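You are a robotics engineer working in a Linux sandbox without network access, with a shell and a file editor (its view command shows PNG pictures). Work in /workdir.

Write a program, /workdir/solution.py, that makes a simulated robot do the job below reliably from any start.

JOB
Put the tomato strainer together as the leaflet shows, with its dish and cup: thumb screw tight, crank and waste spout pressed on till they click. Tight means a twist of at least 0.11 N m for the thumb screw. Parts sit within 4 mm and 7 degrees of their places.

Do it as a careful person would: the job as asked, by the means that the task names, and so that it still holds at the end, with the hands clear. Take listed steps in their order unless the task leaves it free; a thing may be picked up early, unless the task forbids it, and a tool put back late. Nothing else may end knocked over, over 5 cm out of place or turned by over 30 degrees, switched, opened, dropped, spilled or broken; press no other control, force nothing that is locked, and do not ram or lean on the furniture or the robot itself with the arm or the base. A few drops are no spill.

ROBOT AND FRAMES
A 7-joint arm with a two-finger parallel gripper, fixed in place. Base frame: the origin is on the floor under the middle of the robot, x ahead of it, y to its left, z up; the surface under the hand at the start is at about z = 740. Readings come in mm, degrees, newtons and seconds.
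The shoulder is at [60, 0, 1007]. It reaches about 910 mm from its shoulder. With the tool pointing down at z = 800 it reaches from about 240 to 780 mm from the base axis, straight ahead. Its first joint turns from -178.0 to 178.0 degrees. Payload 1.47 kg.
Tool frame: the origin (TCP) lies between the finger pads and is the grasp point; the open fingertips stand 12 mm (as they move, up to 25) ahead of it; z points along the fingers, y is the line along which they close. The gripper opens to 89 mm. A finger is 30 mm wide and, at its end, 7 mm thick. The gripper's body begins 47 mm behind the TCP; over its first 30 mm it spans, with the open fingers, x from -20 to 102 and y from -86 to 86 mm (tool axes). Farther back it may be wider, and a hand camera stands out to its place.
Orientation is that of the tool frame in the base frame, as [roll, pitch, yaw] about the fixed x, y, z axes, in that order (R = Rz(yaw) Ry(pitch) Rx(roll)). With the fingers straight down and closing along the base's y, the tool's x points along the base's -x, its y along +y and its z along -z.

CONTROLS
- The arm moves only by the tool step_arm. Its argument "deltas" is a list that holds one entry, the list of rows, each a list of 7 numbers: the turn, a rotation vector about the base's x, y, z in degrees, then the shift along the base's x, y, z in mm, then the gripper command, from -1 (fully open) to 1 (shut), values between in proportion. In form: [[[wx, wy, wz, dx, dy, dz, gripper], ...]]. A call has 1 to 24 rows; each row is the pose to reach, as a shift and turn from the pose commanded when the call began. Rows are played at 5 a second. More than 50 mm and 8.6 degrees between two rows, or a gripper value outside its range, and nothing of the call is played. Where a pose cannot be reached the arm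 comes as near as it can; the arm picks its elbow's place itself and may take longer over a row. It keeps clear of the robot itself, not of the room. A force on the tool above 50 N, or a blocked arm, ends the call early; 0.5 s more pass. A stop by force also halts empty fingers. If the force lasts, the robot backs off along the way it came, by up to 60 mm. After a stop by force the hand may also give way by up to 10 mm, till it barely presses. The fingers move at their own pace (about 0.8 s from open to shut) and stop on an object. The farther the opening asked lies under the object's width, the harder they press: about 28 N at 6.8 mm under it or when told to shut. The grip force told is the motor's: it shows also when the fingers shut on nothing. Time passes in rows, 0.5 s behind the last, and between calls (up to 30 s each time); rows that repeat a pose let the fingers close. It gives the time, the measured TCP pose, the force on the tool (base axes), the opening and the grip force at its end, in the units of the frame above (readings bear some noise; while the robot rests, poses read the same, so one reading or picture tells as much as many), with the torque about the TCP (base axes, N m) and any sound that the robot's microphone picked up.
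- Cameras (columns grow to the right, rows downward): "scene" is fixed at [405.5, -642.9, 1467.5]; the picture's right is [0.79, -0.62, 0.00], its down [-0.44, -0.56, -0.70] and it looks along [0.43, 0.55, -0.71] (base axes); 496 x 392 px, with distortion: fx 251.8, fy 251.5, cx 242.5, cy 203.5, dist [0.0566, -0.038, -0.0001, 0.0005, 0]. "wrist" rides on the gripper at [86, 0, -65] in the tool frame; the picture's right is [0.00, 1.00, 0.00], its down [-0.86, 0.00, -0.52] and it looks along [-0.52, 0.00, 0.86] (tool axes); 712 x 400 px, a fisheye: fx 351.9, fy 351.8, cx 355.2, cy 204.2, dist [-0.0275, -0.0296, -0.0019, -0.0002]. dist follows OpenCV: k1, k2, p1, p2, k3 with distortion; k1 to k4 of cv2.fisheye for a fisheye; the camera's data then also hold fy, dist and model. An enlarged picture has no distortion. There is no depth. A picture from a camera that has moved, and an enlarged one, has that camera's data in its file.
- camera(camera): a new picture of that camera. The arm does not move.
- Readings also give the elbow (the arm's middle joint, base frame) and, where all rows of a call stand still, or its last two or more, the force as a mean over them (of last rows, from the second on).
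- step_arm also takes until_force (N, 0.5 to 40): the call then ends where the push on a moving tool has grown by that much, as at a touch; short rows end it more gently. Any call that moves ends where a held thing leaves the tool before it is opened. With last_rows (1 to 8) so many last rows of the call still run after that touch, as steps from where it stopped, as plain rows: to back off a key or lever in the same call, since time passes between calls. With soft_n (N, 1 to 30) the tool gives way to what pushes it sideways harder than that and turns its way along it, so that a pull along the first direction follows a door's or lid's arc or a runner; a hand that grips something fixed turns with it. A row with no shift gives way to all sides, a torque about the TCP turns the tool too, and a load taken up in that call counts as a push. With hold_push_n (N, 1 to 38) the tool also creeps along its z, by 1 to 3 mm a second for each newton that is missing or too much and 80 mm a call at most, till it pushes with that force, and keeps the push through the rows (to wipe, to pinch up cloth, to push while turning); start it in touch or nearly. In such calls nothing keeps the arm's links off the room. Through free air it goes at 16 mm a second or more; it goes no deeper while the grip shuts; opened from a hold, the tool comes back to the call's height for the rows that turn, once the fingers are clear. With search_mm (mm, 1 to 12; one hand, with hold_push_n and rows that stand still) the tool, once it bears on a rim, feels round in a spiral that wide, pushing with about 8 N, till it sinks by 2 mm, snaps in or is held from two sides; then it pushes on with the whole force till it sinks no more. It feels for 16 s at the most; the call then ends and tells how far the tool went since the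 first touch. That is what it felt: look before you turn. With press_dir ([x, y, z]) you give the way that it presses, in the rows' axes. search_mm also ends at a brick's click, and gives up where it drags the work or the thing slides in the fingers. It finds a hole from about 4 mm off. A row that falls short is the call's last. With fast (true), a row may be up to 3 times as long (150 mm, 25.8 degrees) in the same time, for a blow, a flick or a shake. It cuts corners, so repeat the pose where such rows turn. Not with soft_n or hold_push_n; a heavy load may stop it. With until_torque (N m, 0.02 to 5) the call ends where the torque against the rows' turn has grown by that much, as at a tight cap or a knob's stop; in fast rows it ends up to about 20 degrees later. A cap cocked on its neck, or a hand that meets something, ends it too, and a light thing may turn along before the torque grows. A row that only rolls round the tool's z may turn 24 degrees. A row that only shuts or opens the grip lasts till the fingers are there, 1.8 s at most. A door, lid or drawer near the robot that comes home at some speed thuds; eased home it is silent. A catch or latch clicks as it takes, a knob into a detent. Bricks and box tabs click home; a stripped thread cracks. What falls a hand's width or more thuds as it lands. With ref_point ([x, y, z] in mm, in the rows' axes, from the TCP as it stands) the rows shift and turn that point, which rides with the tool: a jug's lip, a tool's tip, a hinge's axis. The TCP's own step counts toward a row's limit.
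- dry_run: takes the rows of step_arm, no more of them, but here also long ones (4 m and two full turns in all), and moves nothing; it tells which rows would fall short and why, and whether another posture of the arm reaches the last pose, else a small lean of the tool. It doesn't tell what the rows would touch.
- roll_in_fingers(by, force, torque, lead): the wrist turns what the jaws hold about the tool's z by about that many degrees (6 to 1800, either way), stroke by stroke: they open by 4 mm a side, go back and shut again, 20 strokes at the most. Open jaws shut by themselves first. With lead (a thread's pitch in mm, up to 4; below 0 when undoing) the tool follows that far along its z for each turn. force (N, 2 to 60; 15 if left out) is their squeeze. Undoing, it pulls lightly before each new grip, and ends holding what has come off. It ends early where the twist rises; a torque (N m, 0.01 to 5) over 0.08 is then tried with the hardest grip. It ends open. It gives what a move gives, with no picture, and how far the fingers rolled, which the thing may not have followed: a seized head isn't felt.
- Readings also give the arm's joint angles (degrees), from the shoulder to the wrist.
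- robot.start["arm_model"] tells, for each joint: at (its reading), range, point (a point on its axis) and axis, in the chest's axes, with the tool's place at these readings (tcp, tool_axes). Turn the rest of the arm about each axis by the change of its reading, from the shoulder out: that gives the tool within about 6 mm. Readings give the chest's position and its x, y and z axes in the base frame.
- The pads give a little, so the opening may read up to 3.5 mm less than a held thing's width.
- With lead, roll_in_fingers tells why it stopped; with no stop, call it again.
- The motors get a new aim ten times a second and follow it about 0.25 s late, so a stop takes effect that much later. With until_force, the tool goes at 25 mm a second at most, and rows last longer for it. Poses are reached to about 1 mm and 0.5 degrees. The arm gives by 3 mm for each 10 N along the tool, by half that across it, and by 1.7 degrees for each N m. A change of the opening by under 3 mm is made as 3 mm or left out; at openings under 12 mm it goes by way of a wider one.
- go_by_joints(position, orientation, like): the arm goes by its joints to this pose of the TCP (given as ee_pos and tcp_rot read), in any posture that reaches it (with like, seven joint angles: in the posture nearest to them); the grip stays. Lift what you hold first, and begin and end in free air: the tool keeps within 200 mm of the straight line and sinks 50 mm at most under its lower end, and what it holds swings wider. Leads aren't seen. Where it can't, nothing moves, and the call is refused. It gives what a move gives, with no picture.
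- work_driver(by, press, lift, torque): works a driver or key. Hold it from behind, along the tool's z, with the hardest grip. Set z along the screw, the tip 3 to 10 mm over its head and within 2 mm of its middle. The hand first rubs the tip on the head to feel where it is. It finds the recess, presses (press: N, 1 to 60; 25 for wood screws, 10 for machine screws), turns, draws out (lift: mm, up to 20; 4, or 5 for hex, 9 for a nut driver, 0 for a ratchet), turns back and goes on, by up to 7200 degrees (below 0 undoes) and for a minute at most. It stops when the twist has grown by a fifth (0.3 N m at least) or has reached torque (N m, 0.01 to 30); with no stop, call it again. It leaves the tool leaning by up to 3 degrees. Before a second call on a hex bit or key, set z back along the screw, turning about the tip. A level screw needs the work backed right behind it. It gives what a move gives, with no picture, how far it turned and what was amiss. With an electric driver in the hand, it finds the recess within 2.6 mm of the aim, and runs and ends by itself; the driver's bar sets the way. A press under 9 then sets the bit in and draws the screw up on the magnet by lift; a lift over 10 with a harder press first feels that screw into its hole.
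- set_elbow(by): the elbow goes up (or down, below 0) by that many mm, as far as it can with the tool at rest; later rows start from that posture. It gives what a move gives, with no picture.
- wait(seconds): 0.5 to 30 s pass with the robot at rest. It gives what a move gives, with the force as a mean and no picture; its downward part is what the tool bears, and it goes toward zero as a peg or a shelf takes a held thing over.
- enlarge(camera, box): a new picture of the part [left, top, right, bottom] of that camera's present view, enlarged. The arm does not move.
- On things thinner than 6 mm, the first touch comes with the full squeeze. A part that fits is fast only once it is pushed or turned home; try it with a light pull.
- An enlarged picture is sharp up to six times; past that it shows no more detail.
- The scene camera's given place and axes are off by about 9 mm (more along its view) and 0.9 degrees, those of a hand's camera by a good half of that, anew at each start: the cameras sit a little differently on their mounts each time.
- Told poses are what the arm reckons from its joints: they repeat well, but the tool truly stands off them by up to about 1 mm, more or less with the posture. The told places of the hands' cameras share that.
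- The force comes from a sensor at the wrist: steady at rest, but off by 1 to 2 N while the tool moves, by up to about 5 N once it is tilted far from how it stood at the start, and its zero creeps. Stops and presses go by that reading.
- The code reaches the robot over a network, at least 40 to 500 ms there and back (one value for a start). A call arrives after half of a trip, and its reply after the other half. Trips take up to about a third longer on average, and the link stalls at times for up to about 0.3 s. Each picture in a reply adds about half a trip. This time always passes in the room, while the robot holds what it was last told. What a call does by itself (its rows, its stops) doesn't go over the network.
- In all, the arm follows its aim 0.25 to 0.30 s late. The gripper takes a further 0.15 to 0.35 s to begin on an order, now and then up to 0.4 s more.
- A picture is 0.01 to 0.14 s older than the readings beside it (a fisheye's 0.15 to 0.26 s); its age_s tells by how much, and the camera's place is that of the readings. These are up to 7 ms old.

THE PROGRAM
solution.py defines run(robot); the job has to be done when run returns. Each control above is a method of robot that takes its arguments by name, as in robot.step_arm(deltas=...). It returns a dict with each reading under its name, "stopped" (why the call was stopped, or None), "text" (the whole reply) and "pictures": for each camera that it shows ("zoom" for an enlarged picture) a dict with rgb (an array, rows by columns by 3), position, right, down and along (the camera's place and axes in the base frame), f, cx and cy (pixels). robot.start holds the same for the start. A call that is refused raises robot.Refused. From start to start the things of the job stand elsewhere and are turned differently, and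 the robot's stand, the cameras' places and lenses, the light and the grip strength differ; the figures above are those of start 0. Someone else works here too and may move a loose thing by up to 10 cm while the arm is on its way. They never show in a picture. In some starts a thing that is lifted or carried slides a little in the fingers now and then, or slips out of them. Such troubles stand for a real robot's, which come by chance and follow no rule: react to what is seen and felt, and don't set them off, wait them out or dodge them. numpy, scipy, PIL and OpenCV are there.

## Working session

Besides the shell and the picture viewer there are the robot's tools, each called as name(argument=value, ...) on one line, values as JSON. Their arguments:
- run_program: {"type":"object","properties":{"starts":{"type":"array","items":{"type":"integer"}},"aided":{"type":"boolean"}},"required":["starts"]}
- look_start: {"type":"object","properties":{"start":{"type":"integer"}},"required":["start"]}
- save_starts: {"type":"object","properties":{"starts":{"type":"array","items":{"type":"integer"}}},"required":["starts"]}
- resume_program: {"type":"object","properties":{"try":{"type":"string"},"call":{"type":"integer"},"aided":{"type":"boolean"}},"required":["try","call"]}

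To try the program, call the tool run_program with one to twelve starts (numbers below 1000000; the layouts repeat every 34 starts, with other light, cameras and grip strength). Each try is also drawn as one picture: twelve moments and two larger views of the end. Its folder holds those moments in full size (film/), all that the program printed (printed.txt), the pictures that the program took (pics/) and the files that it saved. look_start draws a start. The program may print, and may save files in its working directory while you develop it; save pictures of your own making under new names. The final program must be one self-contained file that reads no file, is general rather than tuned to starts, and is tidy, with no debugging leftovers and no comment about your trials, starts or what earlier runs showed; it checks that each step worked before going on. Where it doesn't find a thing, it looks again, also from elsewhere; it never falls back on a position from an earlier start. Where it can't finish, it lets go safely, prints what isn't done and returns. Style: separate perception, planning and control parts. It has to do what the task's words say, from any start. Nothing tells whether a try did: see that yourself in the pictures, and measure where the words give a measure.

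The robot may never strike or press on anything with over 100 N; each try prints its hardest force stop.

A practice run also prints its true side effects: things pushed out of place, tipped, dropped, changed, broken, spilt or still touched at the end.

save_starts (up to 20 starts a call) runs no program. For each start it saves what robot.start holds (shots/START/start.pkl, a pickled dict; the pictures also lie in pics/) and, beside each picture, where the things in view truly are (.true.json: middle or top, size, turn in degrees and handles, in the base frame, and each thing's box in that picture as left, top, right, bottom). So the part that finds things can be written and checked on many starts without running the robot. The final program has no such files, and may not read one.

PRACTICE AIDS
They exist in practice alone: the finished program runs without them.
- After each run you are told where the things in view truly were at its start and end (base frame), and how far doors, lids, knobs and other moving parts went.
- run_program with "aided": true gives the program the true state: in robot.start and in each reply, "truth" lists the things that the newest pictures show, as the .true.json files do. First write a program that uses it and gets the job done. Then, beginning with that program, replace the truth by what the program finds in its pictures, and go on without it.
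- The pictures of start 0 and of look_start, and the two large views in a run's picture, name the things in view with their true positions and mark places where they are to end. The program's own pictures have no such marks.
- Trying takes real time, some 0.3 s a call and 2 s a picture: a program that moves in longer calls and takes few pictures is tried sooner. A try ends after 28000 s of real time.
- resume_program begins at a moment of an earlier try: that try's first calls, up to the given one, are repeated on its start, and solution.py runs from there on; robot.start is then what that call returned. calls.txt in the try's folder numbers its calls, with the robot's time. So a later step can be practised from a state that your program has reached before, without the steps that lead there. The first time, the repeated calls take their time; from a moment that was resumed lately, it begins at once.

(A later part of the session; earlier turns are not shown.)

```bash
cd /workdir; cat src/25_find.py src/30_paths.py src/32_room.py
```

```text
# =============================================================================
# Perception: finding things by their colours and outlines
# =============================================================================

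COLOURS = ('table', 'wood', 'orange', 'yellow', 'blue', 'black', 'pale', 'hidden')
WOOD, HIDDEN = COLOURS.index('wood'), COLOURS.index('hidden')

# What a pixel of a colour (column) counts where a thing's colour (row) should be seen.
CREDIT = np.array([[0, 0, 0, 0, 0, 0, 0, 0],
                   [-1, 1, 0, 0, 0, 0, 0, 0],
                   [-1, -0.3, 1, -0.3, -0.5, -0.3, -0.5, 0],
                   [-1, -0.3, 0.5, 1, -0.5, -0.3, -0.5, 0],
                   [-1, -0.7, -0.5, -0.5, 1, 0.3, -0.3, 0],
                   [-1, -0.7, -0.5, -0.5, 0, 1, 0, 0],
                   [-1, -0.7, -0.5, -0.5, -0.5, 0.5, 1, 0]])


def table_tone(views):
    """The logarithm of the table's green, by which colours are told in any light."""
    pixels = np.log(np.vstack([cv2.blur(view.rgb, (3, 3))[::4, ::4].reshape(-1, 3) for view in views]) + 4.0)
    green = (pixels[:, 0] - pixels[:, 1] < -0.1) & (pixels[:, 2] - pixels[:, 1] < -0.03)
    return np.median(pixels[green] if green.any() else pixels, axis=0)


def colour_map(view, tone, hand):
    """Each pixel's colour.  The hand and the room round the table count as hidden."""
    light = np.log(cv2.GaussianBlur(view.rgb.astype(np.float32), (0, 0), 0.8) + 4) - tone
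    red, blue, bright = light[..., 0] - light[..., 1], light[..., 2] - light[..., 1], light[..., 1]
    rules = {'yellow': (blue < -0.5) & (red < 0.75), 'orange': red > 0.7, 'blue': blue - red > 0.25,
             'wood': (red > 0.25) & (red - blue > 0.33), 'table': (red + blue < 0.2) & (np.abs(bright + 0.1) < 0.6),
             'black': bright < -0.35}
    colours = np.select(list(rules.values()), [COLOURS.index(c) for c in rules], COLOURS.index('pale')).astype(np.uint8)
    hidden = (colours == COLOURS.index('black')) & (grown(drawing(hand, view.tool, view), 18) > 0)
    table = cv2.findNonZero(cv2.erode(np.uint8(colours == 0), np.ones((7, 7))))
    if table is not None and view.fisheye is not None:
        room = cv2.fillConvexPoly(np.ones_like(colours), cv2.convexHull(table), 0)
        hidden |= (room > 0) & ((colours != COLOURS.index('orange')) | (bright < -1))
    colours[hidden] = HIDDEN
    return colours


def table_outline(views):
    """The corners of as much of the table top as the views show."""
    points = []
    for view in views:
        _, labels, stats, _ = cv2.connectedComponentsWithStats(cv2.erode(np.uint8(view.colours == 0), np.ones((9, 9))))
        if len(stats) > 1:
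            points.append(view.at_height(np.argwhere(labels == 1 + stats[1:, 4].argmax())[::20, ::-1], TABLE))
    points = np.vstack(points)[:, :2]
    return cv2.convexHull(np.float32(points[np.linalg.norm(points, axis=1) < 1300]))


def grown(mask, pixels):
    return cv2.dilate(mask, np.ones((2 * pixels + 1, 2 * pixels + 1), np.uint8))


def paint(shape, T, pixels, size):
    """A picture of a shape's colours (0: none), given where its points fall."""
    canvas = np.zeros(size[::-1], np.uint8)
    corners = np.split(np.int32(np.clip(pixels, -2000, 3000) * 8), np.cumsum([len(lump) for _, lump in shape.lumps]))
    for i in np.argsort(shape.lump_centres @ T[2, :3]):
        cv2.fillConvexPoly(canvas, cv2.convexHull(corners[i]), COLOURS.index(shape.lumps[i][0]), shift=3)
    return canvas


def drawing(shape, T, view):
    return paint(shape, T, view.project(apply(T, shape.points)), view.size)


class Search:
    """Looks for one thing in some views; what the other known things account for is left out."""

    def __init__(self, name, views, known):
        self.shape, self.views, self.colour = SHAPES[name], views, COLOURS.index(MARKS[name][0])
        self.mark = np.array(MARKS[name][1], float)
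        self.maps = []
        for view in views:
            colours = view.colours.copy()
            for other, T in known.items():
                if other != name:
                    drawn = grown(drawing(SHAPES[other], T, view), 7 if other == 'leaflet' else 2)
                    taken = drawn > 0 if other == 'leaflet' else CREDIT[drawn, colours] > 0
                    colours[taken & ((colours != WOOD) | (self.colour == WOOD) | (other == 'leaflet'))] = HIDDEN
            self.maps.append(colours)

    def score(self, T):
        """Near 1 where the outline at T fills a patch of the right colours in all views."""
        credit = area = 0.0
        for view, colours in zip(self.views, self.maps):
            pixels = view.project(apply(T, self.shape.points))
            band = int(np.clip(0.15 * self.shape.radius * view.scale_at(T[:3, 3]), 3, 12))
            low = np.maximum(pixels.min(0) - band, 0).astype(int)
            high = np.minimum(pixels.max(0) + band + 2, view.size).astype(int)
            if np.any(high - low < 2):
                continue
            drawn, seen = paint(self.shape, T, pixels - low, high - low), colours[low[1]:high[1], low[0]:high[0]]
            around = (grown(np.uint8(drawn == self.colour), band) > 0) & (drawn == 0)
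            credit += CREDIT[drawn, seen].sum() - np.sum(around & (seen == self.colour))
            area += np.sum((drawn > 0) * np.where(seen == HIDDEN, 0.15, 1.0))
        return credit / (area + 40)

    def seeds(self, height):
        """Where the middles of patches of the thing's colour would lie at that height."""
        found = []
        for view, colours in zip(self.views, self.maps):
            patch = cv2.morphologyEx(np.uint8(colours == self.colour), cv2.MORPH_CLOSE, np.ones((3, 3)))
            for erosion in (3, 9, 21):
                _, _, stats, middles = cv2.connectedComponentsWithStats(cv2.erode(patch, np.ones((erosion,) * 2)))
                for stat, middle in zip(stats[1:], middles[1:]):
                    point = view.at_height(middle, height)[0]
                    span = (max(stat[2:4]) + erosion) / view.scale_at(point)
                    if (0.3 < span / self.shape.radius < 4 and norm(point[:2]) < 1150
                            and all(norm(point - other) > 0.25 * self.shape.radius for other in found)):
                        found.append(point)
        return found

    def climb(self, T, free=False):
        """Slides and turns the thing as long as its score grows; if free, also lifts and tilts it."""
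        score, step = self.score(T), 0.15 * self.shape.radius
        while step > 0.7:
            turn = np.degrees(step / self.shape.radius)
            tries = [shifted(T, sign * step * axis) for axis in ((X, Y, Z) if free else (X, Y)) for sign in (1, -1)]
            tries += [turned(T, sign * turn * axis, apply(T, self.mark))
                      for axis in ((X, Y, Z) if free else (Z,)) for sign in (1, -1)]
            scores = [self.score(t) for t in tries]
            if max(scores) > score + 1e-3:
                T, score = tries[int(np.argmax(scores))], max(scores)
            else:
                step /= 2
        return score, T

    def candidates(self, ways, possible=lambda point: True):
        """Scores and poses, the best first.  ways: poses whose place on the table and turn about z are open."""
        tries = []
        for way in ways:
            yaws = (0,) if self.shape.round and abs(way[2, 2]) > 0.99 else range(0, 360, 30)
            for seed in filter(possible, self.seeds(apply(way, self.mark)[2])):
                poses = (turned(way, Z * yaw, (0, 0, 0)) for yaw in yaws)
                poses = (shifted(T, seed - apply(T, self.mark)) for T in poses)
                tries += best_first((self.score(T), T) for T in poses)[:2]
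        return best_first(self.climb(T) for _, T in best_first(tries)[:4 + len(ways)])

    def guesses_round(self, rough, ways):
        """The likeliest pose near a rough one for each way to lie, and some that are lifted or tilted."""
        centre = apply(rough, self.shape.centre)
        found = [self.candidates([way], lambda point: norm((point - centre)[:2]) < self.shape.radius + 25)
                 for way in ways]
        guesses = [rough] + [some[0][1] for some in found if some]
        freed = [T for _, T in best_first(self.climb(T, free=True) for T in guesses)[:2]]
        return guesses + freed + self.tumbled(freed[0])

    def tumbled(self, T):
        """The likeliest poses at any tilt that have the thing's mark where T has it, or higher."""
        mark = apply(T, self.mark)
        spins = [rot(Z * spin) @ rot(X * flip) for spin in range(0, 360, 20) for flip in (0, 180)]
        turns = [*(T[:3, :3] @ spins), *Rotation.random(250, 0).as_matrix()]
        poses = (pose(mark + Z * lift - R @ self.mark, R) for R in turns for lift in (0, 18, 40))
        rough = self.distinct(best_first((self.score(P), P) for P in poses), 12)
        return self.distinct(best_first(self.climb(P, free=True) for P in rough), 5)

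    def distinct(self, scored, count):
        """The first few of some scored poses that are turned differently."""
        picked = []
        for _, T in scored:
            turns = [angle_between(T[:3, 2], P[:3, 2]) if self.shape.round else turn_between(T, P) for P in picked]
            if len(picked) < count and min(turns, default=180) > 18:
                picked.append(T)
        return picked


def best_first(scored):
    return sorted(scored, key=itemgetter(0), reverse=True)


# =============================================================================
# Perception: where a part is exactly
# =============================================================================

class Squeezed(Shape):
    """A soft thing, narrowed along a direction of the base frame."""

    def __init__(self, shape, direction, share):
        super().__init__(*shape.solids)
        self.direction, self.share = direction, share

    def edges(self, T, eye, spacing):
        points, tangents = super().edges(T, eye, spacing)
        return points - (1 - self.share) * np.outer((points - T[:3, 3]) @ self.direction, self.direction), tangents


def sight(shape, guesses, views, spread, axes, enough):
    """The best agreement and pose of fits from each guess, narrow and then wide, up to one that is good enough."""
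    best = 0.0, guesses[0]
    for guess, reaches in product(guesses, ((1.5, 1, 0.7, 0.5), (7, 3.5, 1.7, 0.8, 0.5))):
        T = fit_pose(shape, guess, views, spread, pose(apply(guess, shape.centre), axes), reaches)
        best = max(best, (agreement(shape, T, views), T), key=itemgetter(0))
        if best[0] > enough:
            break
    return best


def lookalikes(name, T):
    """Poses whose outlines can't be told from T's from afar."""
    if name == 'auger':
        return [T @ pose(axes=rot(Z * spin)) for spin in range(0, 360, 60)]
    if name in ('spout', 'bushing'):
        return [T, turned(T, T[:3, 0] * 180, apply(T, SHAPES[name].centre))]
    return [T]


def level_axes(T):
    return axes_from(Z, T[:3, 2] if abs(T[2, 2]) < 0.9 else X)


def sight_lying(name, guess, views):
    """A part that rests on something, at the guess's height and tilt."""
    spread = (10, 10, 1.8, 0.9, 0.9, 10) if name == 'hopper' else (10, 10, 0.6, 30 if name == 'auger' else 0.5, 0.5, 10)
    return sight(SHAPES[name], lookalikes(name, guess), views, spread, level_axes(guess), enough=1)


def polished(fit, attempt, enough):
    """Tries for a better fit near the last one as long as that helps."""
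    for _ in range(5):
        before = fit[0]
        if before < enough:
            fit = best_first([fit, attempt(fit[1])])[0]
        if fit[0] < before + 0.015:
            break
    return fit


def sight_anyhow(name, guesses, views):
    """A part that may lie in any way."""
    shape, spread = SHAPES[name], (10, 10, 8, 30 if name == 'auger' else 10, 10, 10)

    def attempt(T):
        axes, centre = level_axes(T), apply(T, shape.centre)
        nudged = [T] + [shifted(T, side * step) for step in (*axes.T * 6, T[:3, 2] * 14) for side in (1, -1)]
        nudged += [turned(T, side * 9 * axis, centre) for axis in axes.T[1:] for side in (1, -1)]
        return sight(shape, nudged, views, spread, axes, enough=0.8)

    best = 0.0, guesses[0]
    for fit in best_first(sight_lying(name, T, views) for T in guesses)[:4]:
        if best[0] < 0.75:
            best = best_first([best, polished(fit, attempt, 0.8)])[0]
    return best


def sight_held(name, held, view):
    """A part in the fingers, where it may have slid.  Returns the agreement and its pose in the tool frame."""
    tool, shapes = view.tool, [SHAPES[name]]
    if name == 'bushing':
        shapes = [Squeezed(SHAPES[name], tool[:3, 1], share) for share in (0.92, 0.94, 0.96, 0.98)]
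    spread = (4, 0.5, 4, 8 if name == 'auger' else 2, 7, 2)

    def best_of(T, pitches, shifts):
        guesses = [tool @ turned(pose((x, 0, z)), Y * pitch, (0, 0, 14)) @ inverse(tool) @ T
                   for pitch, x, z in product(pitches, shifts, shifts)]
        fits = [sight(shape, guesses, [view], spread, tool[:3, :3], enough=1) for shape in shapes]
        return max(fits, key=lambda fit: fit[0] - 0.03 * min(norm((fit[1] - T)[:3, 3]), 5))

    fit = best_of(tool @ held, (0,), (0,))
    if fit[0] < 0.7 or not is_near(fit[1], tool @ held, 1.2, 1.5):
        fit = best_first([(fit[0] + 0.025, fit[1]), best_of(tool @ held, (0, 7, -7, 14, -14), (0, 5, -5))])[0]
        if fit[0] < 0.65:
            fit = best_first([fit, best_of(tool @ held, (23, -23, 35, -35, 50, -50), (0, 6, -6))])[0]
        fit = polished(fit, lambda T: best_of(T, (0, 3.5, -3.5), (0, 2.5, -2.5)), enough=1)
    return fit[0], inverse(tool) @ fit[1]


def sight_stand(guess, view):
    """The stand in one view, whose camera may sit well off its told place, most of all along its view."""
    rough, best = Search('stand', [view], {}).climb(guess)[1], (0.0, guess)
    for T in [guess] + [shifted(rough, view.camera[:3, 2] * depth) for depth in (0, 9, -9, 18, -18)]:
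        if best[0] < 0.78:
            T = fit_pose(STAND, T, [view], (6, 6, 6, 1, 1, 2), reaches=(6, 4, 2, 1))
            best = best_first([best, (agreement(STAND, T, [view]), T)])[0]
    return best


def sight_stand_and_mount(stand, mount, views):
    """The stand, and the camera's seat on the hand.  Views that agree badly at first join in a later round."""
    for _ in range(3):
        fits = [(*sight_stand(stand, view), view) for view in views]
        least = 0.75 * max(fit[0] for fit in fits)
        seen, good = zip(*((T, view) for quality, T, view in fits if quality >= least))
        stand, mount = fit_stand_and_mount(seen, mount, good)
        for view in views:
            view.camera = view.tool @ mount
    return np.median([agreement(STAND, stand, [view]) for view in views]), stand, mount


def sight_seated(name, guess, views):
    """A part in its seat, which leaves it little play but along and about its own z."""
    sideways = 3 if name in ('dish', 'cup', 'plunger') else 1.2
    guesses = [guess @ pose((0, 0, along)) for along in (0, 4, -4, 9, -9)]
    if name == 'crank':
        guesses = [guess @ pose(axes=rot(Z * spin)) for spin in (0, 8, -8, 18, -18, 35, -35, 60, -60, 90, -90)]
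    spread = (12, 12, 3, 2, 2, 12) if name == 'crank' else (sideways, sideways, 4, 2, 2, 12)
    return sight(SHAPES[name], guesses, views, spread, guess[:3, :3], enough=0.85)


# =============================================================================
# Planning: paths
# =============================================================================

def lean_and_facing(T):
    """A tool pose's swing away from straight down, and its facing, counted so that the last joint can follow."""
    lean = shortest_turn(-Z, T[:3, 2])
    outward = heading(T[:3, 3] - WRIST_TO_TCP[2] * T[:3, 2] - SHOULDER)
    return lean, outward + wrapped(heading(rot(-lean) @ T[:3, 0]) - outward)


AS_LENGTH = np.array([1, 1, 1, 4, 4, 4])


def coordinates(T):
    """A tool pose's position, lean and facing."""
    lean, facing = lean_and_facing(T)
    return np.r_[T[:3, 3], lean[:2], facing]


def path_through(poses, stride, turn=7.5):
    """Poses along straight lines through the given ones, at most a stride and a turn apart."""
    path = []
    for a, b in zip(poses, poses[1:]):
        (lean_a, facing_a), (lean_b, facing_b) = lean_and_facing(a), lean_and_facing(b)
        if abs(wrapped(facing_b - facing_a)) < 20:
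            facing_b = facing_a + wrapped(facing_b - facing_a)
        sweep = np.hypot(norm(lean_b - lean_a), facing_b - facing_a) * 1.1
        count = int(max(norm(b[:3, 3] - a[:3, 3]) / stride, sweep / turn)) + 1
        for t in np.arange(1, count + 1) / count:
            path.append(pose(a[:3, 3] + t * (b[:3, 3] - a[:3, 3]),
                             rot(lean_a + t * (lean_b - lean_a)) @ tool_axes(facing_a + t * (facing_b - facing_a))))
    return path


def evenly(start, end):
    """Joint angles from the one set to the other, in steps that move the tool little."""
    return np.linspace(start, end, int(np.abs((end - start) * (3, 3, 2, 2, 1, 1, 0.7)).max() / 7) + 3)


def breaks_in(points):
    """Where to cut a bent way, so that no piece strays far from a straight line or sags under its ends."""
    aside = np.linalg.norm(points[:, None] - np.linspace(points[0], points[-1], 20), axis=2).min(1).max()
    if aside < 120 and points[:, 2].min() > points[[0, -1], 2].min() - 25:
        return [len(points) - 1]
    half = len(points) // 2
    return breaks_in(points[:half + 1]) + [half + i for i in breaks_in(points[half:])]


def coarse_first(steps):
    return steps[4::8] + steps[::8] + steps[2::4] + steps[1::2]


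def cheapest_chain(costs):
    """The stations from the first to the second by the cheapest links; empty if they aren't linked."""
    before, chain = dijkstra(costs, indices=0, return_predecessors=True)[1], [1]
    while chain[0] > 0:
        chain.insert(0, int(before[chain[0]]))
    return tuple(chain) if chain[0] == 0 else ()


# =============================================================================
# Planning: keeping clear of things
# =============================================================================

OBSTACLES = {**SHAPES,
             'rest': Shape(Block('wood', (-277.5, -32, 0), (277.5, 32, 10)),
                           Block('wood', (-277.5, -26, 0), (277.5, 26, 45))),
             'block': Shape(SHAPES['block'].solids[0]),
             'leaflet': Shape(*(Block('pale', (-210, -30 * (side < 0), 0), (210, 30 * (side > 0), 282),
                                      pose((0, -96.5 * side, 0), rot(X * -20 * side))) for side in (-1, 1)))}

# What has to be free about the stand: where the crank swings, and where auger and screen come in.
WORK_SPACE = Shape(rod('pale', (88, -158), (88, -65), place=BARREL),
                   rod('pale', (45, MOUTH_X), (45, 400), place=BARREL))


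@lru_cache(None)
def part_skin(name):
    return SHAPES[name].skin(9)


class Room:
    """Where things are, and what the hand holds: (name, pose in the tool frame) or None."""
    FAR, MARGIN, FOREARM_RADIUS = 40.0, 25.0, 65.0

    def __init__(self):
        self.places = {}
        self.load = None
        self.table = None

    @contextmanager
    def supposing(self, name, place):
        """The room as it would be with a thing at that place, or without it."""
        places = self.places
        self.places = {other: T for other, T in {**places, name: place}.items() if T is not None}
        try:
            yield
        finally:
            self.places = places

    def centre(self, name):
        return apply(self.places[name], SHAPES[name].centre)

    def is_over(self, name, point, margin=0.0):
        """Whether the point lies over a thing's outline."""
        if name not in self.places:
            return False
        local, points = apply(inverse(self.places[name]), point)[:2], SHAPES[name].points[:, :2]
        return bool(np.all((local > points.min(0) - margin) & (local < points.max(0) + margin)))

    def may_lie_at(self, point):
        return not self.is_over('leaflet', point) and (self.table is None or self.from_table_edge(point) > -30)

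    def from_table_edge(self, point):
        return cv2.pointPolygonTest(self.table, (float(point[0]), float(point[1])), True)

    def from_work_space(self, points):
        return WORK_SPACE.distance(self.places['stand'], points).min()

    def is_in_the_way(self, name):
        return name in self.places and self.from_work_space(apply(self.places[name], part_skin(name))) < 0

    def gap(self, points, ignore=(), nearest=FAR):
        """How near the points come to the table or a thing."""
        if 'table' not in ignore:
            nearest = min(nearest, points[:, 2].min() - TABLE)
        for name, T in self.places.items():
            shape = OBSTACLES[name]
            if name in ignore:
                continue
            local = apply(inverse(T), points)
            near = np.all((local > shape.points.min(0) - nearest) & (local < shape.points.max(0) + nearest), axis=1)
            if near.any():
                nearest = min(nearest, shape.distance(T, points[near]).min())
        return nearest

    def hand_points(self, tool, opening, loaded=True):
        points = hand_skin(round(opening))
        if self.load and loaded:
            points = np.vstack([points, apply(self.load[1], part_skin(self.load[0]))])
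        return apply(tool, points)

    def clearance(self, tool, opening, joints=None, ignore=(), loaded=True):
        """How near the arm, the hand and its load come to anything; minus infinity out of reach."""
        joints = best_posture(tool) if joints is None else joints
        if joints is None:
            return -np.inf
        elbow, wrist = elbow_and_wrist(joints)
        forearm = self.gap(np.linspace(elbow[0], wrist[0], 8), set(ignore) - {'table'}, self.FAR + self.FOREARM_RADIUS)
        return min(self.gap(self.hand_points(tool, opening, loaded), ignore), forearm - self.FOREARM_RADIUS)
```

```bash
cd /workdir; cat src/33_route.py src/35_plan.py src/40_arm.py
```

```text
class Router:
    """Finds a clear way of the hand to a goal: the cheapest chain of legs between stations strewn round both ends.

    A leg is (the poses to go through, the joint angles at the last, whether the joints lead).  It is
    a line, a curve such as evenly turning joints would draw, or a swing of the joints themselves.
    """
    STOP_COST, HEADROOM = 150.0, 150.0

    def __init__(self, room, start, joints, goal, opening, chance):
        self.room, self.opening, self.joints = room, opening, joints
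        self.stations = [start, goal, *self.strewn(start, goal, chance)]
        self.spots = np.array([coordinates(T) for T in self.stations])
        gaps = np.array([room.clearance(start, opening, joints), room.clearance(goal, opening)])
        self.least = np.minimum(gaps - 1, 0.7 * gaps)
        self.posture = lru_cache(None)(self.posture)

    def height(self, tool):
        return self.room.hand_points(tool, self.opening)[:, 2].min() - TABLE

    def strewn(self, start, goal, chance):
        """Poses over both ends, along the way that the joints would take, and at random in between."""
        steps = [0 * Z] + [60 * bearing(turn) for turn in range(0, 360, 90)]
        for end, lift, step in product((start, goal), (30, 65, 110, 160, 230), steps):
            yield shifted(end, Z * lift + step)
        for joints, lift in product(np.linspace(self.joints, best_posture(goal), 6)[1:-1], (0, 70, 150)):
            yield shifted(tool_pose(joints), Z * lift)
        a, b = coordinates(start), coordinates(goal)
        for count in range(130):
            position = a[:3] + chance.uniform(-0.1, 1.1) * (b - a)[:3] + chance.normal(0, 100, 3)
            turn = a[3:] + np.clip(chance.uniform(-0.3, 1.3), 0, 1) * (b - a)[3:]
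            lean = turn[:2] + chance.normal(0, 22, 2) * (count % 4 == 0)
            T = pose(position, rot((*lean, 0)) @ tool_axes(turn[2]))
            height = Room.MARGIN + 3 + 300 * chance.uniform() ** (2 if self.room.load else 1)
            yield shifted(T, Z * (height - self.height(T)))

    def hazard(self, tool):
        """The empty hand does well to pass over all loose parts; a load, to stay low and well over the table."""
        if not self.room.load:
            return 1 + 3 * np.clip((self.HEADROOM - self.height(tool)) / 60, 0, 1)
        name, held = self.room.load
        points = apply(tool @ held, SHAPES[name].points)
        fall = max(points[:, 2].min() - TABLE, 0)
        return 1 + fall / 100 + 6 * fall / max(self.room.from_table_edge(points.mean(0)) + 10, 5)

    def is_clear(self, tool, joints):
        """Whether a pose keeps the margin, which narrows to the ends."""
        far = np.linalg.norm((self.spots[:2] - coordinates(tool)) * AS_LENGTH, axis=1)
        margin = min(Room.MARGIN, *(self.least + 0.12 * np.maximum(far - 25, 0)))
        return joints is not None and tool[2, 2] < 0.5 and self.room.clearance(tool, self.opening, joints) >= margin

    def posture(self, station):
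        joints = best_posture(self.stations[station])
        return joints if self.is_clear(self.stations[station], joints) else None

    def tracked(self, joints, poses):
        """The leg through the poses, as a list; None if it isn't clear or the arm can't follow it."""
        steps = []
        for T in path_through([tool_pose(joints), *poses], 20, 6):
            joints = followed(joints, T)
            if joints is None:
                return None
            steps.append((T, joints))
        return [(poses, joints, False)] if all(self.is_clear(*step) for step in coarse_first(steps)) else None

    def line(self, joints, station):
        return self.tracked(joints, [self.stations[station]])

    def curve(self, joints, station):
        poses = [tool_pose(angles) for angles in evenly(joints, self.posture(station))[1:-1:2]]
        return self.tracked(joints, poses + [self.stations[station]])

    def swing(self, joints, station):
        """Legs that are each as direct as the robot wants them; None if the way isn't clear."""
        steps = [(tool_pose(angles), angles) for angles in evenly(joints, self.posture(station))]
        ends = [steps[i] for i in breaks_in(np.array([T[:3, 3] for T, _ in steps]))]
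        if any(is_cramped(angles) for _, angles in ends):  # the robot might pick another posture, and so another way
            return self.curve(joints, station)
        if not all(self.is_clear(*step) for step in coarse_first(steps[1:-1])):
            return None
        return [([T], angles, True) for T, angles in ends]

    def way(self, manner, strain):
        """A list of legs in that manner, or None.  strain: how much more awkward than need be the arm may arrive."""
        hazards = np.array([self.hazard(T) for T in self.stations])
        lengths = np.linalg.norm((self.spots[:, None] - self.spots) * AS_LENGTH, axis=2)
        costs = lengths * (hazards[:, None] + hazards) / 2 + self.STOP_COST
        limit = awkwardness(best_posture(self.stations[1])) + strain

        @lru_cache(None)
        def legs(chain):
            """The legs along a chain of stations; its first link that fails is struck off."""
            before = legs(chain[:-1]) if len(chain) > 2 else []
            if before is None:
                return None
            a, b = chain[-2:]
            is_step = min(a, b) < 2 and is_near(self.stations[a], self.stations[b], 240, 30)
            more = (Router.line if is_step else manner)(self, before[-1][1] if before else self.joints, b)
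            if more is None or (b == 1 and awkwardness(more[-1][1]) > limit):
                costs[a, b] = np.inf
                return None
            return before + more

        for _ in range(700):
            chain = cheapest_chain(costs)
            blocked = [station for station in chain[1:] if self.posture(station) is None]
            costs[:, blocked] = np.inf
            if not chain or (not blocked and legs(chain)):
                return legs(chain) if chain else None
        return None


# =============================================================================
# Planning: where to look from, how to take a part and how to put it down
# =============================================================================

HOVER = 60.0


def cheapest(candidates, surcharge, least=0.0):
    """The best of some (cost, item) pairs, given a surcharge that is slow to reckon and seldom under least."""
    best = np.inf, None
    for cost, item in sorted(candidates, key=itemgetter(0)):
        if cost + least >= best[0]:
            break
        best = min(best, (cost + surcharge(item), item), key=itemgetter(0))
    return best


def spun(T, direction, count):
    """T turned about its own z in equal steps, from where that direction of it points most nearly down."""
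    down = -T[2, :3]
    first = heading(down) - heading(direction) if count > 2 and min(norm(down[:2]), norm(direction[:2])) > 0.2 else 0
    return [T @ pose(axes=rot(Z * (first + step * 360 / count))) for step in range(count)]


def bother(tool, near=None):
    """A first guess at how unhandy a tool pose is; with near, also how far it is from that pose."""
    lean, facing = lean_and_facing(tool)
    cost = 0.15 * norm(lean) + 0.06 * abs(wrapped(facing - heading(tool[:3, 3]))) + (np.inf if norm(lean) > 95 else 0)
    if near is not None:
        cost += 0.6 * turn_between(tool, near) + 0.2 * norm((tool - near)[:2, 3])
    return cost


def comes_from_above(tool):
    return tool[2, 2] < -0.3 and abs(tool[2, 1]) < 0.6


def over_table(tool, opening):
    """How much more room than it needs the hand has over the table."""
    return apply(tool, hand_skin(round(opening)))[:, 2].min() - TABLE - 0.8


def ways_to_lay(name, grip, opening):
    """Costs and poses in which the hand, at that pose in a part's frame, can leave it on or just over the table."""
    ways = []
    for rank, tilt in enumerate(TILTS[name]):
        spins = spun(resting(name, tilt), grip[:3, 2], 16 if SHAPES[name].round and tilt % 180 else 1)
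        for T in spins[:2] + spins[15:]:
            lift = max(0.2 - over_table(T @ grip, opening), 0)
            if comes_from_above(T @ grip) and lift < 10:
                cost = 110 * rank + 0.3 * angle_between((T @ grip)[:3, 2], -Z) + 12 * lift
                ways.append((cost, shifted(T, Z * lift)))
    T = on_table(name, pose(axes=tool_axes(0)) @ inverse(grip))
    return ways or [(400, shifted(T, Z * max(0.2 - over_table(T @ grip, opening), 0)))]


def above(out):
    """From where a part is lined up with its seat to where it arrives: a level way in is begun from above."""
    return Z * 45 * (1 - abs(out[2]))


class Planner:
    """Chooses tool poses that the arm reaches at ease and that keep the hand clear."""
    REGRIP = 150.0

    def __init__(self, room):
        self.room = room
        self.seat_costs = {}
        self.failed_grasps = []
        self.layings = Counter()
        self.kept_free = []  # points that the hand has to get at, from the robot's side

    def trouble(self, tools, opening, ignore=(), least=1.0, bend=38.0):
        """What it costs to be at all these tool poses; infinite if one is out of reach or not clear.

        least: the gap that the hand has to keep; bend: how far the elbow has to stay bent.
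        """
        strain, gap = 0.0, np.inf
        for tool in tools:
            joints = best_posture(tool) if over_table(tool, opening) > 0 else None
            if joints is None or joints[3] < bend:
                return np.inf
            strain = max(strain, awkwardness(joints)[0] + 60 * is_cramped(joints))
            gap = min(gap, self.room.clearance(tool, opening, joints, ('table', *ignore), loaded=False))
            if gap < least:
                return np.inf
        return 0.6 * strain + 2 * max(7 - gap, 0)

    def vantage(self, mount, target, distance, facing=None, lean=31.0):
        """A tool pose whose camera looks at the target from about that far, facing and lean; or None."""
        facing = heading(target) if facing is None else facing
        wanted = tool_axes(facing, lean)
        others = [tool_axes(facing + turn, tip, towards)
                  for turn in (0, 25, -25, 50, -50, 90, -90, 135, -135)
                  for tip in (0, 15, 30, 45, 60, 75) for towards in (None, heading(target))]
        candidates = []
        for R, more in product([wanted] + others, (0, 50, 110)):
            ray = R @ mount[:3, :3] @ rot(X * 8)[:, 2]
            tool = pose(target - (distance + more) * ray - R @ mount[:3, 3], R)
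            candidates.append((0.5 * turn_between(R, wanted) + 0.25 * more, tool))
        return cheapest(candidates, lambda tool: 0.3 * self.trouble([tool], FULL_OPENING, least=Room.MARGIN + 5))[1]

    def seating(self, name, held, home, opening, near=None, **limits):
        """The cost and the tool pose that put a part, held so, at its home."""
        seat, grip = SEATS[name], inverse(held)
        out = self.room.places['stand'][:3, :3] @ seat.out
        tools = [T @ grip for T in spun(home, grip[:3, 2], 2 if name == 'dish' else 24)
                 if name != 'crank' or T[2, 0] < 0.6]  # a crank that points steeply up would stay up
        shifts = (0 * Z, Z * HOVER, out * seat.lead / 2, out * seat.lead + above(out))
        return cheapest([(bother(tool, near), tool) for tool in tools], lambda tool: self.trouble(
            [shifted(tool, shift) for shift in shifts], opening, (name,), **limits))

    def onward(self, name, grip, home):
        """What it costs to seat a part with this grip, with some room for a part that sits a little askew."""
        if grip not in self.seat_costs:
            self.seat_costs[grip] = (np.inf if grip.makeshift else
                                     self.seating(name, inverse(grip.tool), home, grip.release, least=2, bend=44)[0])
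        return self.seat_costs[grip]

    def straightening(self, home):
        """The tool pose with the open fingers on either side of the hanging crank's handle; or None."""
        out = heading(home[:3, 2])
        tools = [pose(apply(home, (68, 0, 58)), rot(bearing(out) * -roll) @ tool_axes(out + turn, tip, out))
                 @ pose(Z * (6 - fingertip(24)))
                 for turn, tip, roll in product((0, 180), (-30, -15, 0, 15), (0, 10, 20))]
        return cheapest([(bother(tool), tool) for tool in tools], lambda tool: self.trouble(
            [tool, shifted(tool, Z * 45), shifted(tool, Z * 90)], 60, ('crank',), 5))[1]

    def pressing(self, point, out):
        """The tool pose with the shut fingers hanging before a point that faces out; or None."""
        tools = [pose(point + out * 27, tool_axes(heading(out) + turn, tip, heading(point)))
                 @ pose(Z * (7 - fingertip(0))) for turn, tip in product((0, 90, -90), (0, 20))]
        return cheapest([(bother(tool), tool) for tool in tools], lambda tool: self.trouble(
            [tool, shifted(tool, Z * HOVER), shifted(tool, -out * 27)], 0, ('crank', 'auger'), 4))[1]

    def grasp(self, name, place, home, near=None, regrip=True):
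        """The cost and the (grip, tool pose) to take a part for its home, or else to lay it out anew."""
        is_cradled = self.room.is_over('rest', apply(place, SHAPES[name].centre), 5)
        ignore = ('rest',) if is_cradled else ()

        def surcharge(item):
            grip, tool = item
            if self.seat_costs.get(grip) == np.inf and not regrip:
                return np.inf
            way_down = [grip.drawn_back(tool, far) for far in (0, HOVER, 15, 35)]
            cost = self.trouble(way_down, grip.opening, ignore, bend=36)
            cost += 40 * sum(is_near(tool, failed, 15, 18) for failed in self.failed_grasps)
            if cost == np.inf or self.onward(name, grip, home) < np.inf:
                return cost + self.seat_costs.get(grip, 0)
            ways = ways_to_lay(name, grip.tool, grip.opening) if regrip else []
            return cost + self.REGRIP * (1 + self.layings[name]) + min((way[0] for way in ways), default=np.inf)

        candidates = [(grip, T @ grip.tool) for grip in GRIPS[name]
                      for T in spun(place, grip.approach, {'dish': 2, 'crank': 1}.get(name, 24))]
        with self.room.supposing(name, place):
            return cheapest([(grip.cost + bother(tool, near) + 90 * abs(tool[2, 1]), (grip, tool))
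                             for grip, tool in candidates
                             if comes_from_above(tool) and not (is_cradled and abs(tool[2, 1]) > 0.3)], surcharge)

    def hindrance(self, name, home, loose):
        """The nearest of some loose parts without which a part could be gripped; or None."""
        room = self.room
        for far, other in sorted((norm(room.centre(other) - room.centre(name)), other) for other in loose):
            with room.supposing(other, None):
                if far < 300 and self.grasp(name, room.places[name], home)[1]:
                    return other
        return None

    def room_at(self, name, points, enough):
        """How much room a part at these points leaves to other things, to the work and to the table's edge."""
        room = self.room
        lanes = [np.linalg.norm((points - point * share)[:, :2], axis=1).min() - 110
                 for point in self.kept_free for share in (0.7, 0.85, 1)]
        return min(room.gap(points, ('table', name), enough), room.from_work_space(points) + 10,
                   min(room.from_table_edge(point) for point in points) - 50, *lanes)

    def free_spots(self, name, radius, near):
        """Costs and points of the table with room for a part's radius and for the hand; a few, well apart."""
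        spots, picked = [], []
        for x, y in product(range(0, 900, 25), range(-800, 900, 25)):
            spot, far, wanted = np.array([x, y, TABLE + 8]), np.hypot(x, y), radius + 60
            if 380 < far < 830 and self.room.from_table_edge(spot) > 0:
                free = self.room_at(name, np.array([spot, spot + Z * 60]), wanted)
                if free > radius + 18:
                    spots.append((0.04 * abs(far - 560) + 0.15 * max(far - 720, 0) + 0.1 * norm(spot - near)
                                  + 0.7 * (wanted - free), spot))
        for cost, spot in sorted(spots, key=itemgetter(0)):
            if len(picked) < 8 and all(norm(spot - other) > 90 for _, other in picked):
                picked.append((cost, spot))
        return picked

    def laying(self, name, held, near, home, opening):
        """The tool pose that lays a part, held so, on the table where it is handy; or None."""
        grip, shape, candidates = inverse(held), SHAPES[name], []
        self.layings[name] += 1
        ways = ways_to_lay(name, grip, opening)
        radius = np.linalg.norm((shape.points - shape.centre) @ min(ways, key=itemgetter(0))[1][:2, :3].T, axis=1).max()
        spots = self.free_spots(name, min(radius, 60), near)
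        for (unhandy, way), (cost, spot), yaw in product(ways, spots, range(0, 360, 30)):
            centre = apply(way, shape.centre)
            T = shifted(turned(way, Z * yaw, centre), (spot - centre) * (1, 1, 0))
            candidates.append((cost + unhandy + 3 * bother(T @ grip), T))
        easiest = min(2 * self.REGRIP, *(other.cost + self.onward(name, other, home) for other in GRIPS[name]))

        def surcharge(T):
            if self.room_at(name, apply(T, part_skin(name)), 15) < 15:
                return np.inf
            cost = self.trouble([shifted(T @ grip, Z * lift) for lift in (0, HOVER)], opening, (name,))
            return cost if cost == np.inf else cost + min(self.grasp(name, T, home, regrip=False)[0], 2 * self.REGRIP)

        T = cheapest(candidates, surcharge, least=easiest + 40)[1]
        return None if T is None else T @ grip


# =============================================================================
# Control: the arm
# =============================================================================

class Arm:
    """Moves the tool, and keeps the newest readings and what has been heard."""
    ROWS = 24

    def __init__(self, robot):
        self.robot, self.reading = robot, robot.start
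        self.opening = FULL_OPENING
        self.heard = ''

    def note(self, reply):
        self.reading = reply
        self.heard += ' '.join(line for line in reply['text'].splitlines() if 'heard' in line)
        return reply['stopped']

    @property
    def tool(self):
        axes = Rotation.from_euler('xyz', self.reading['tcp_rot'], degrees=True).as_matrix()
        return pose(self.reading['ee_pos'], axes)

    @property
    def joints(self):
        return np.array(self.reading['joint angles'], float)

    @property
    def gap(self):
        return float(self.reading['finger_gap'])

    @property
    def force(self):
        return np.array(self.reading['ft_force'], float)

    @property
    def is_holding(self):
        return self.gap > 1.2 and self.reading['finger_force'] > 1.2

    @property
    def heard_click(self):
        return 'snap' in self.heard or 'click' in self.heard

    def rest(self, seconds=0.5):
        self.note(self.robot.wait(seconds=seconds))

    def follow(self, poses, **options):
        """Goes through the poses, five a second.  Returns why it stopped early, or None."""
        command = float(np.clip(1 - 2 * self.opening / FULL_OPENING, -1, 1))
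        before = self.force
        for first in range(0, len(poses), self.ROWS):
            if norm(self.force - before) > options.get('until_force', np.inf):
                return 'the push has grown'
            start = self.tool
            rows = [[*rotvec(T[:3, :3] @ start[:3, :3].T), *(T[:3, 3] - start[:3, 3]), command]
                    for T in poses[first:first + self.ROWS]]
            stopped = self.note(self.robot.step_arm(deltas=[np.round(rows, 4).tolist()], **options))
            if stopped:
                return stopped
        return None

    def move(self, *targets, stride=30.0, **options):
        return self.follow(path_through([self.tool, *targets], stride), **options)

    def shift(self, shift, stride=20.0, **options):
        return self.move(shifted(self.tool, shift), stride=stride, **options)

    def settle(self, *targets):
        """Goes to a near pose as exactly as the arm can, and comes to rest."""
        return self.follow(path_through([self.tool, *targets], 15) + [targets[-1]] * 2)

    def swing(self, target, joints):
        return self.note(self.robot.go_by_joints(position=target[:3, 3].tolist(),
                                                 orientation=roll_pitch_yaw(target[:3, :3]), like=joints.tolist()))

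    def grip(self, opening):
        self.opening = opening
        if self.follow([self.tool] * 3):
            self.follow([self.tool] * 3)

    def roll(self, degrees, torque, pitch):
        """Screws in what lies between the fingers.  Returns why it stopped, or None; it ends open."""
        stopped = self.note(self.robot.roll_in_fingers(by=degrees, force=15, torque=torque, lead=pitch))
        self.opening = max(self.gap, 36)
        return stopped
```

```bash
cd /workdir; cat src/45_eyes.py src/50_hand.py
```

```text
# =============================================================================
# Control: the hand's camera
# =============================================================================

class Eyes:
    """Takes pictures with the hand's camera."""
    FIELD = (75, 0), (635, 400)  # the part of the fisheye's picture that enlarges well

    def __init__(self, arm, room):
        self.arm, self.room = arm, room
        self.lens = arm.robot.start['pictures']['wrist']
        told = pose(self.lens['position'], axes_from(self.lens['along'], self.lens['right']))
        self.told_mount = self.mount = inverse(arm.tool) @ told
        self.tone = None

    def lens_here(self):
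        return View(self.lens, self.arm.tool, self.mount)

    def sees(self, points):
        pixels = self.lens_here().project(points)
        return np.all(pixels == np.clip(pixels, *self.FIELD), axis=1).mean() > 0.8

    def view(self, picture):
        axes = axes_from(picture['along'], picture['right']) @ self.told_mount[:3, :3].T
        tool = pose(self.arm.tool[:3, 3], axes)
        return View(picture, tool, self.mount, [(hand_shape(self.arm.gap), tool)])

    def tell_colours(self, views):
        if self.tone is None:
            self.tone = table_tone(views)
        for view in views:
            view.colours = colour_map(view, self.tone, view.covers[0][0])
        return views

    def wide(self):
        self.arm.rest()
        return self.view(self.arm.robot.camera(camera='wrist')['pictures']['wrist'])

    def close(self, name, points, margin=14.0):
        """An enlarged picture of some points of a thing, with a margin (mm) round them."""
        self.arm.rest()
        lens = self.lens_here()
        pixels = np.clip(lens.project(points), *self.FIELD)
        half = np.maximum(np.ptp(pixels, axis=0) / 2 + margin * lens.scale_at(points.mean(0)), 60)
        middle = (pixels.min(0) + pixels.max(0)) / 2
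        box = np.clip([middle - half, middle + half], *self.FIELD).round().astype(int).ravel().tolist()
        view = self.view(self.arm.robot.enlarge(camera='wrist', box=box)['pictures']['zoom'])
        things = {other: T for other, T in self.room.places.items() if other in SEATS or other == 'stand'}
        if self.room.load:
            things[self.room.load[0]] = view.tool @ self.room.load[1]
        sample = points[::len(points) // 150 + 1]
        view.covers += [(SHAPES[other], T) for other, T in things.items()
                        if other != name and SHAPES[other].hides(T, sample, view.eye).any()]
        return view


# =============================================================================
# Control: getting about, and finding things
# =============================================================================

class Mishap(Exception):
    """Something went wrong that another try may put right."""


class Missing(Mishap):
    """A part isn't where it was thought to be; last is that pose."""

    def __init__(self, what, last):
        super().__init__(what)
        self.last = last


class Slipped(Missing):
    """A part has left the fingers."""


class Lost(Mishap):
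    """A part is nowhere to be seen."""


class Hemmed(Mishap):
    """A part can't be gripped as long as another lies where it does."""

    def __init__(self, name, other):
        super().__init__(f'the {other} keeps the hand from the {name}')
        self.other = other


class Scout:
    """Takes the hand about the table, and keeps the room's places true."""
    SURVEY = ((600, -280), (550, -30), (640, 200), (560, 460))
    FARTHER = ((430, 130), (760, 330), (480, 620), (430, -330), (740, -60), (720, 560), (640, -470))
    # Views of the stand: a point of it, the distance, the facing and the lean.
    ROUND_STAND = (((-10, 0, 110), 260, 90, 10), ((20, 0, 120), 230, 0, 0), ((90, 0, 30), 400, 0, 31),
                   ((30, 0, 120), 260, 0, 55), ((50, 0, 110), 250, -90, 0))
    FIXTURES = ('stand', 'leaflet', 'rest', 'block')
    BY_SIZE = ('hopper', 'dish', 'cup', 'auger', 'screen', 'plunger', 'spout', 'crank', 'bushing', 'screw')
    AGREED = 0.47

    def __init__(self, arm, room):
        self.arm, self.room = arm, room
        self.eyes, self.planner = Eyes(arm, room), Planner(room)
        self.chance = np.random.default_rng(0)

    def check_load(self):
        if self.room.load and not self.arm.is_holding:
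            name, held = self.room.load
            self.room.load = None
            raise Slipped(f'the {name} slipped out of the fingers', self.arm.tool @ held)

    def go(self, goal):
        """Goes to a tool pose by a clear way; with a load, if it can, by straight lines."""
        arm, room = self.arm, self.room
        if goal is None or best_posture(goal) is None:
            raise Mishap('no pose of the hand is in reach and clear')
        if not room.load and abs(arm.gap - arm.opening) > 4:
            arm.grip(arm.opening)
        manners = (Router.line, Router.curve, Router.swing)[::1 if room.load else -1]
        for strain, manner in product((45, 60, np.inf), manners):
            legs = Router(room, arm.tool, arm.joints, goal, arm.gap, self.chance).way(manner, strain)
            with suppress(arm.robot.Refused):
                if legs and all(self.go_along(*leg) for leg in legs):
                    return
        raise Mishap('the arm finds no way')

    def go_along(self, poses, joints, by_joints):
        """Goes one leg of a way.  Returns whether the arm has arrived as foreseen."""
        arm, target = self.arm, poses[-1]
        stopped = arm.swing(target, joints) if by_joints else arm.move(*poses)
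        self.check_load()
        if stopped:
            raise Mishap(f'the arm was stopped on its way: {stopped}')
        return is_near(arm.tool, target, 6, 4) and np.abs(arm.joints - joints).max() < 30

    def face(self, target, distance, facing=None, lean=31.0):
        self.go(self.planner.vantage(self.eyes.mount, target, distance, facing, lean))

    def overlook(self, spot, distance=460):
        self.face(np.array([*spot[:2], TABLE]), distance, facing=heading(spot) / 3)
        return self.eyes.wide()

    def survey(self):
        """Finds the stand, the parts and the things that are in the way."""
        places = self.room.places
        views = []
        for count, spot in enumerate(self.SURVEY + self.FARTHER, 1):
            views.append(self.overlook(spot))
            if count >= len(self.SURVEY):
                self.spot_all(('stand',), self.eyes.tell_colours(views))
            if 'stand' in places:
                break
        else:
            raise Mishap('the strainer\'s stand is not to be seen')
        self.spot_all(self.FIXTURES[1:] + ('hopper', 'dish', 'cup', 'plunger'), views)
        self.calibrate()
        for view in views:
            view.camera = view.tool @ self.eyes.mount
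        self.room.table = table_outline(views)
        self.spot_all(self.FIXTURES[1:] + self.BY_SIZE, views)

    def spot_all(self, names, views):
        """Notes the rough places of things that lie as they were laid out."""
        for name in names:
            found = Search(name, views, self.room.places).candidates(
                attitudes(name)[:1], lambda point: name in self.FIXTURES or (
                    self.room.is_over('rest', point, 10) if name in CRADLED else self.room.may_lie_at(point)))
            if found and found[0][0] > 0.1:
                self.room.places[name] = found[0][1]
                if name in CRADLED:
                    self.lay_along_rest(name)

    def lay_along_rest(self, name):
        """A cradled part lies along the drying rest, the way round that it goes in."""
        places = self.room.places
        along = places['rest'][:3, 0]
        along = along * np.sign(along @ (places['stand'] @ SEATS[name].home)[:3, 2])
        places[name] = turned(places[name], Z * (heading(along) - heading(places[name][:3, 2])), self.room.centre(name))

    def calibrate(self):
        """Measures the stand's place, and the camera's seat on the hand, from several sides."""
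        places, eyes = self.room.places, self.eyes
        for farther in (0, 30, 60):
            stand, views = places['stand'], []
            for target, distance, facing, lean in self.ROUND_STAND:
                self.face(apply(stand, target), distance + farther, heading(stand[:3, 1]) + facing, lean)
                points = STAND.points if distance > 300 else STAND.points[STAND.points[:, 0] < 100]
                views.append(eyes.close('stand', apply(stand, points)))
            quality, places['stand'], eyes.mount = sight_stand_and_mount(stand, eyes.mount, eyes.tell_colours(views))
            if quality > self.AGREED + 0.13:
                return
        raise Mishap('the pictures of the stand do not agree')

    def stand_from_here(self, near):
        """The stand's pose as this posture of the arm has it, seen round a point."""
        stand = self.room.places['stand']
        points = apply(stand, part_skin('stand'))
        distances = np.linalg.norm(points - near, axis=1)
        view = self.eyes.close('stand', points[distances < distances.min() + 70])
        T = fit_pose(STAND, stand, [view], (0.8, 0.8, 0.8, 0.03, 0.03, 0.05), pose(near), reaches=(2, 1, 0.6))
        return T if agreement(STAND, T, [view]) > 0.55 else stand

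    def sees(self, name):
        return self.eyes.sees(apply(self.room.places[name], SHAPES[name].points))

    def picture_of(self, name, place=None):
        place = self.room.places[name] if place is None else place
        return self.eyes.close(name, apply(place, SHAPES[name].points))

    def inspect(self, name):
        """Measures the place of a loose part that is in view."""
        view = self.picture_of(name)
        quality, T = sight_lying(name, self.room.places[name], [view])
        if quality < self.AGREED + 0.15:
            rough = Search(name, self.eyes.tell_colours([view]), self.room.places).climb(self.room.places[name])[1]
            quality, T = best_first([(quality, T), sight_lying(name, rough, [view])])[0]
        if quality < self.AGREED:
            raise Missing(f'the {name} is not where it was', self.room.places[name])
        self.room.places[name] = T

    def inspect_load(self):
        """Measures how the part sits in the fingers.  Returns how well the picture agrees, or 0 if it doesn't."""
        name, held = self.room.load
        view = self.picture_of(name, self.arm.tool @ held)
        self.check_load()
        quality, held = sight_held(name, held, view)
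        if quality < self.AGREED:
            return 0.0
        self.room.load = name, held
        return quality

    def search(self, name, last, likely):
        """Looks for a lost part: at some likely poses, then round the last one, then all over the table."""
        room, near = self.room, apply(last, SHAPES[name].centre)
        self.arm.opening = FULL_OPENING
        self.arm.rest(1.5)
        if likely and self.confirm(name, likely[0], likely):
            return
        for spot in [near] + sorted(self.SURVEY + self.FARTHER, key=lambda spot: norm(near[:2] - spot)):
            with suppress(Mishap):
                search = Search(name, self.eyes.tell_colours([self.overlook(spot, 400)]), room.places)
                tried = []
                for score, T in search.candidates(attitudes(name), room.may_lie_at):
                    centre = apply(T, SHAPES[name].centre)
                    if score > 0.15 and len(tried) < 2 and all(norm(centre - other) > 50 for other in tried):
                        tried.append(centre)
                        if self.confirm(name, T, likely):
                            return
        raise Lost(f'the {name} is not to be seen')

    def confirm(self, name, rough, likely):
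        """Looks at a place from three sides, and notes the part's pose if it is there."""
        shape, views = SHAPES[name], []
        centre = apply(rough, shape.centre)
        with self.room.supposing(name, rough):
            for side in (-90, 0, 90):
                with suppress(Mishap):
                    self.face(centre, 150 + 1.3 * shape.radius, heading(centre) + side, 0)
                    views.append(self.eyes.close(name, apply(rough, shape.points), margin=30))
        if views:
            search = Search(name, self.eyes.tell_colours([view.shrunk(3) for view in views]), self.room.places)
            quality, T = sight_anyhow(name, search.guesses_round(rough, attitudes(name)) + likely, views)
            least_score = -0.1 if MARKS[name][0] in ('pale', 'black') else 0.3
            if quality > self.AGREED + 0.08 and search.score(T) > least_score:
                self.room.places[name] = T
        return name in self.room.places
```

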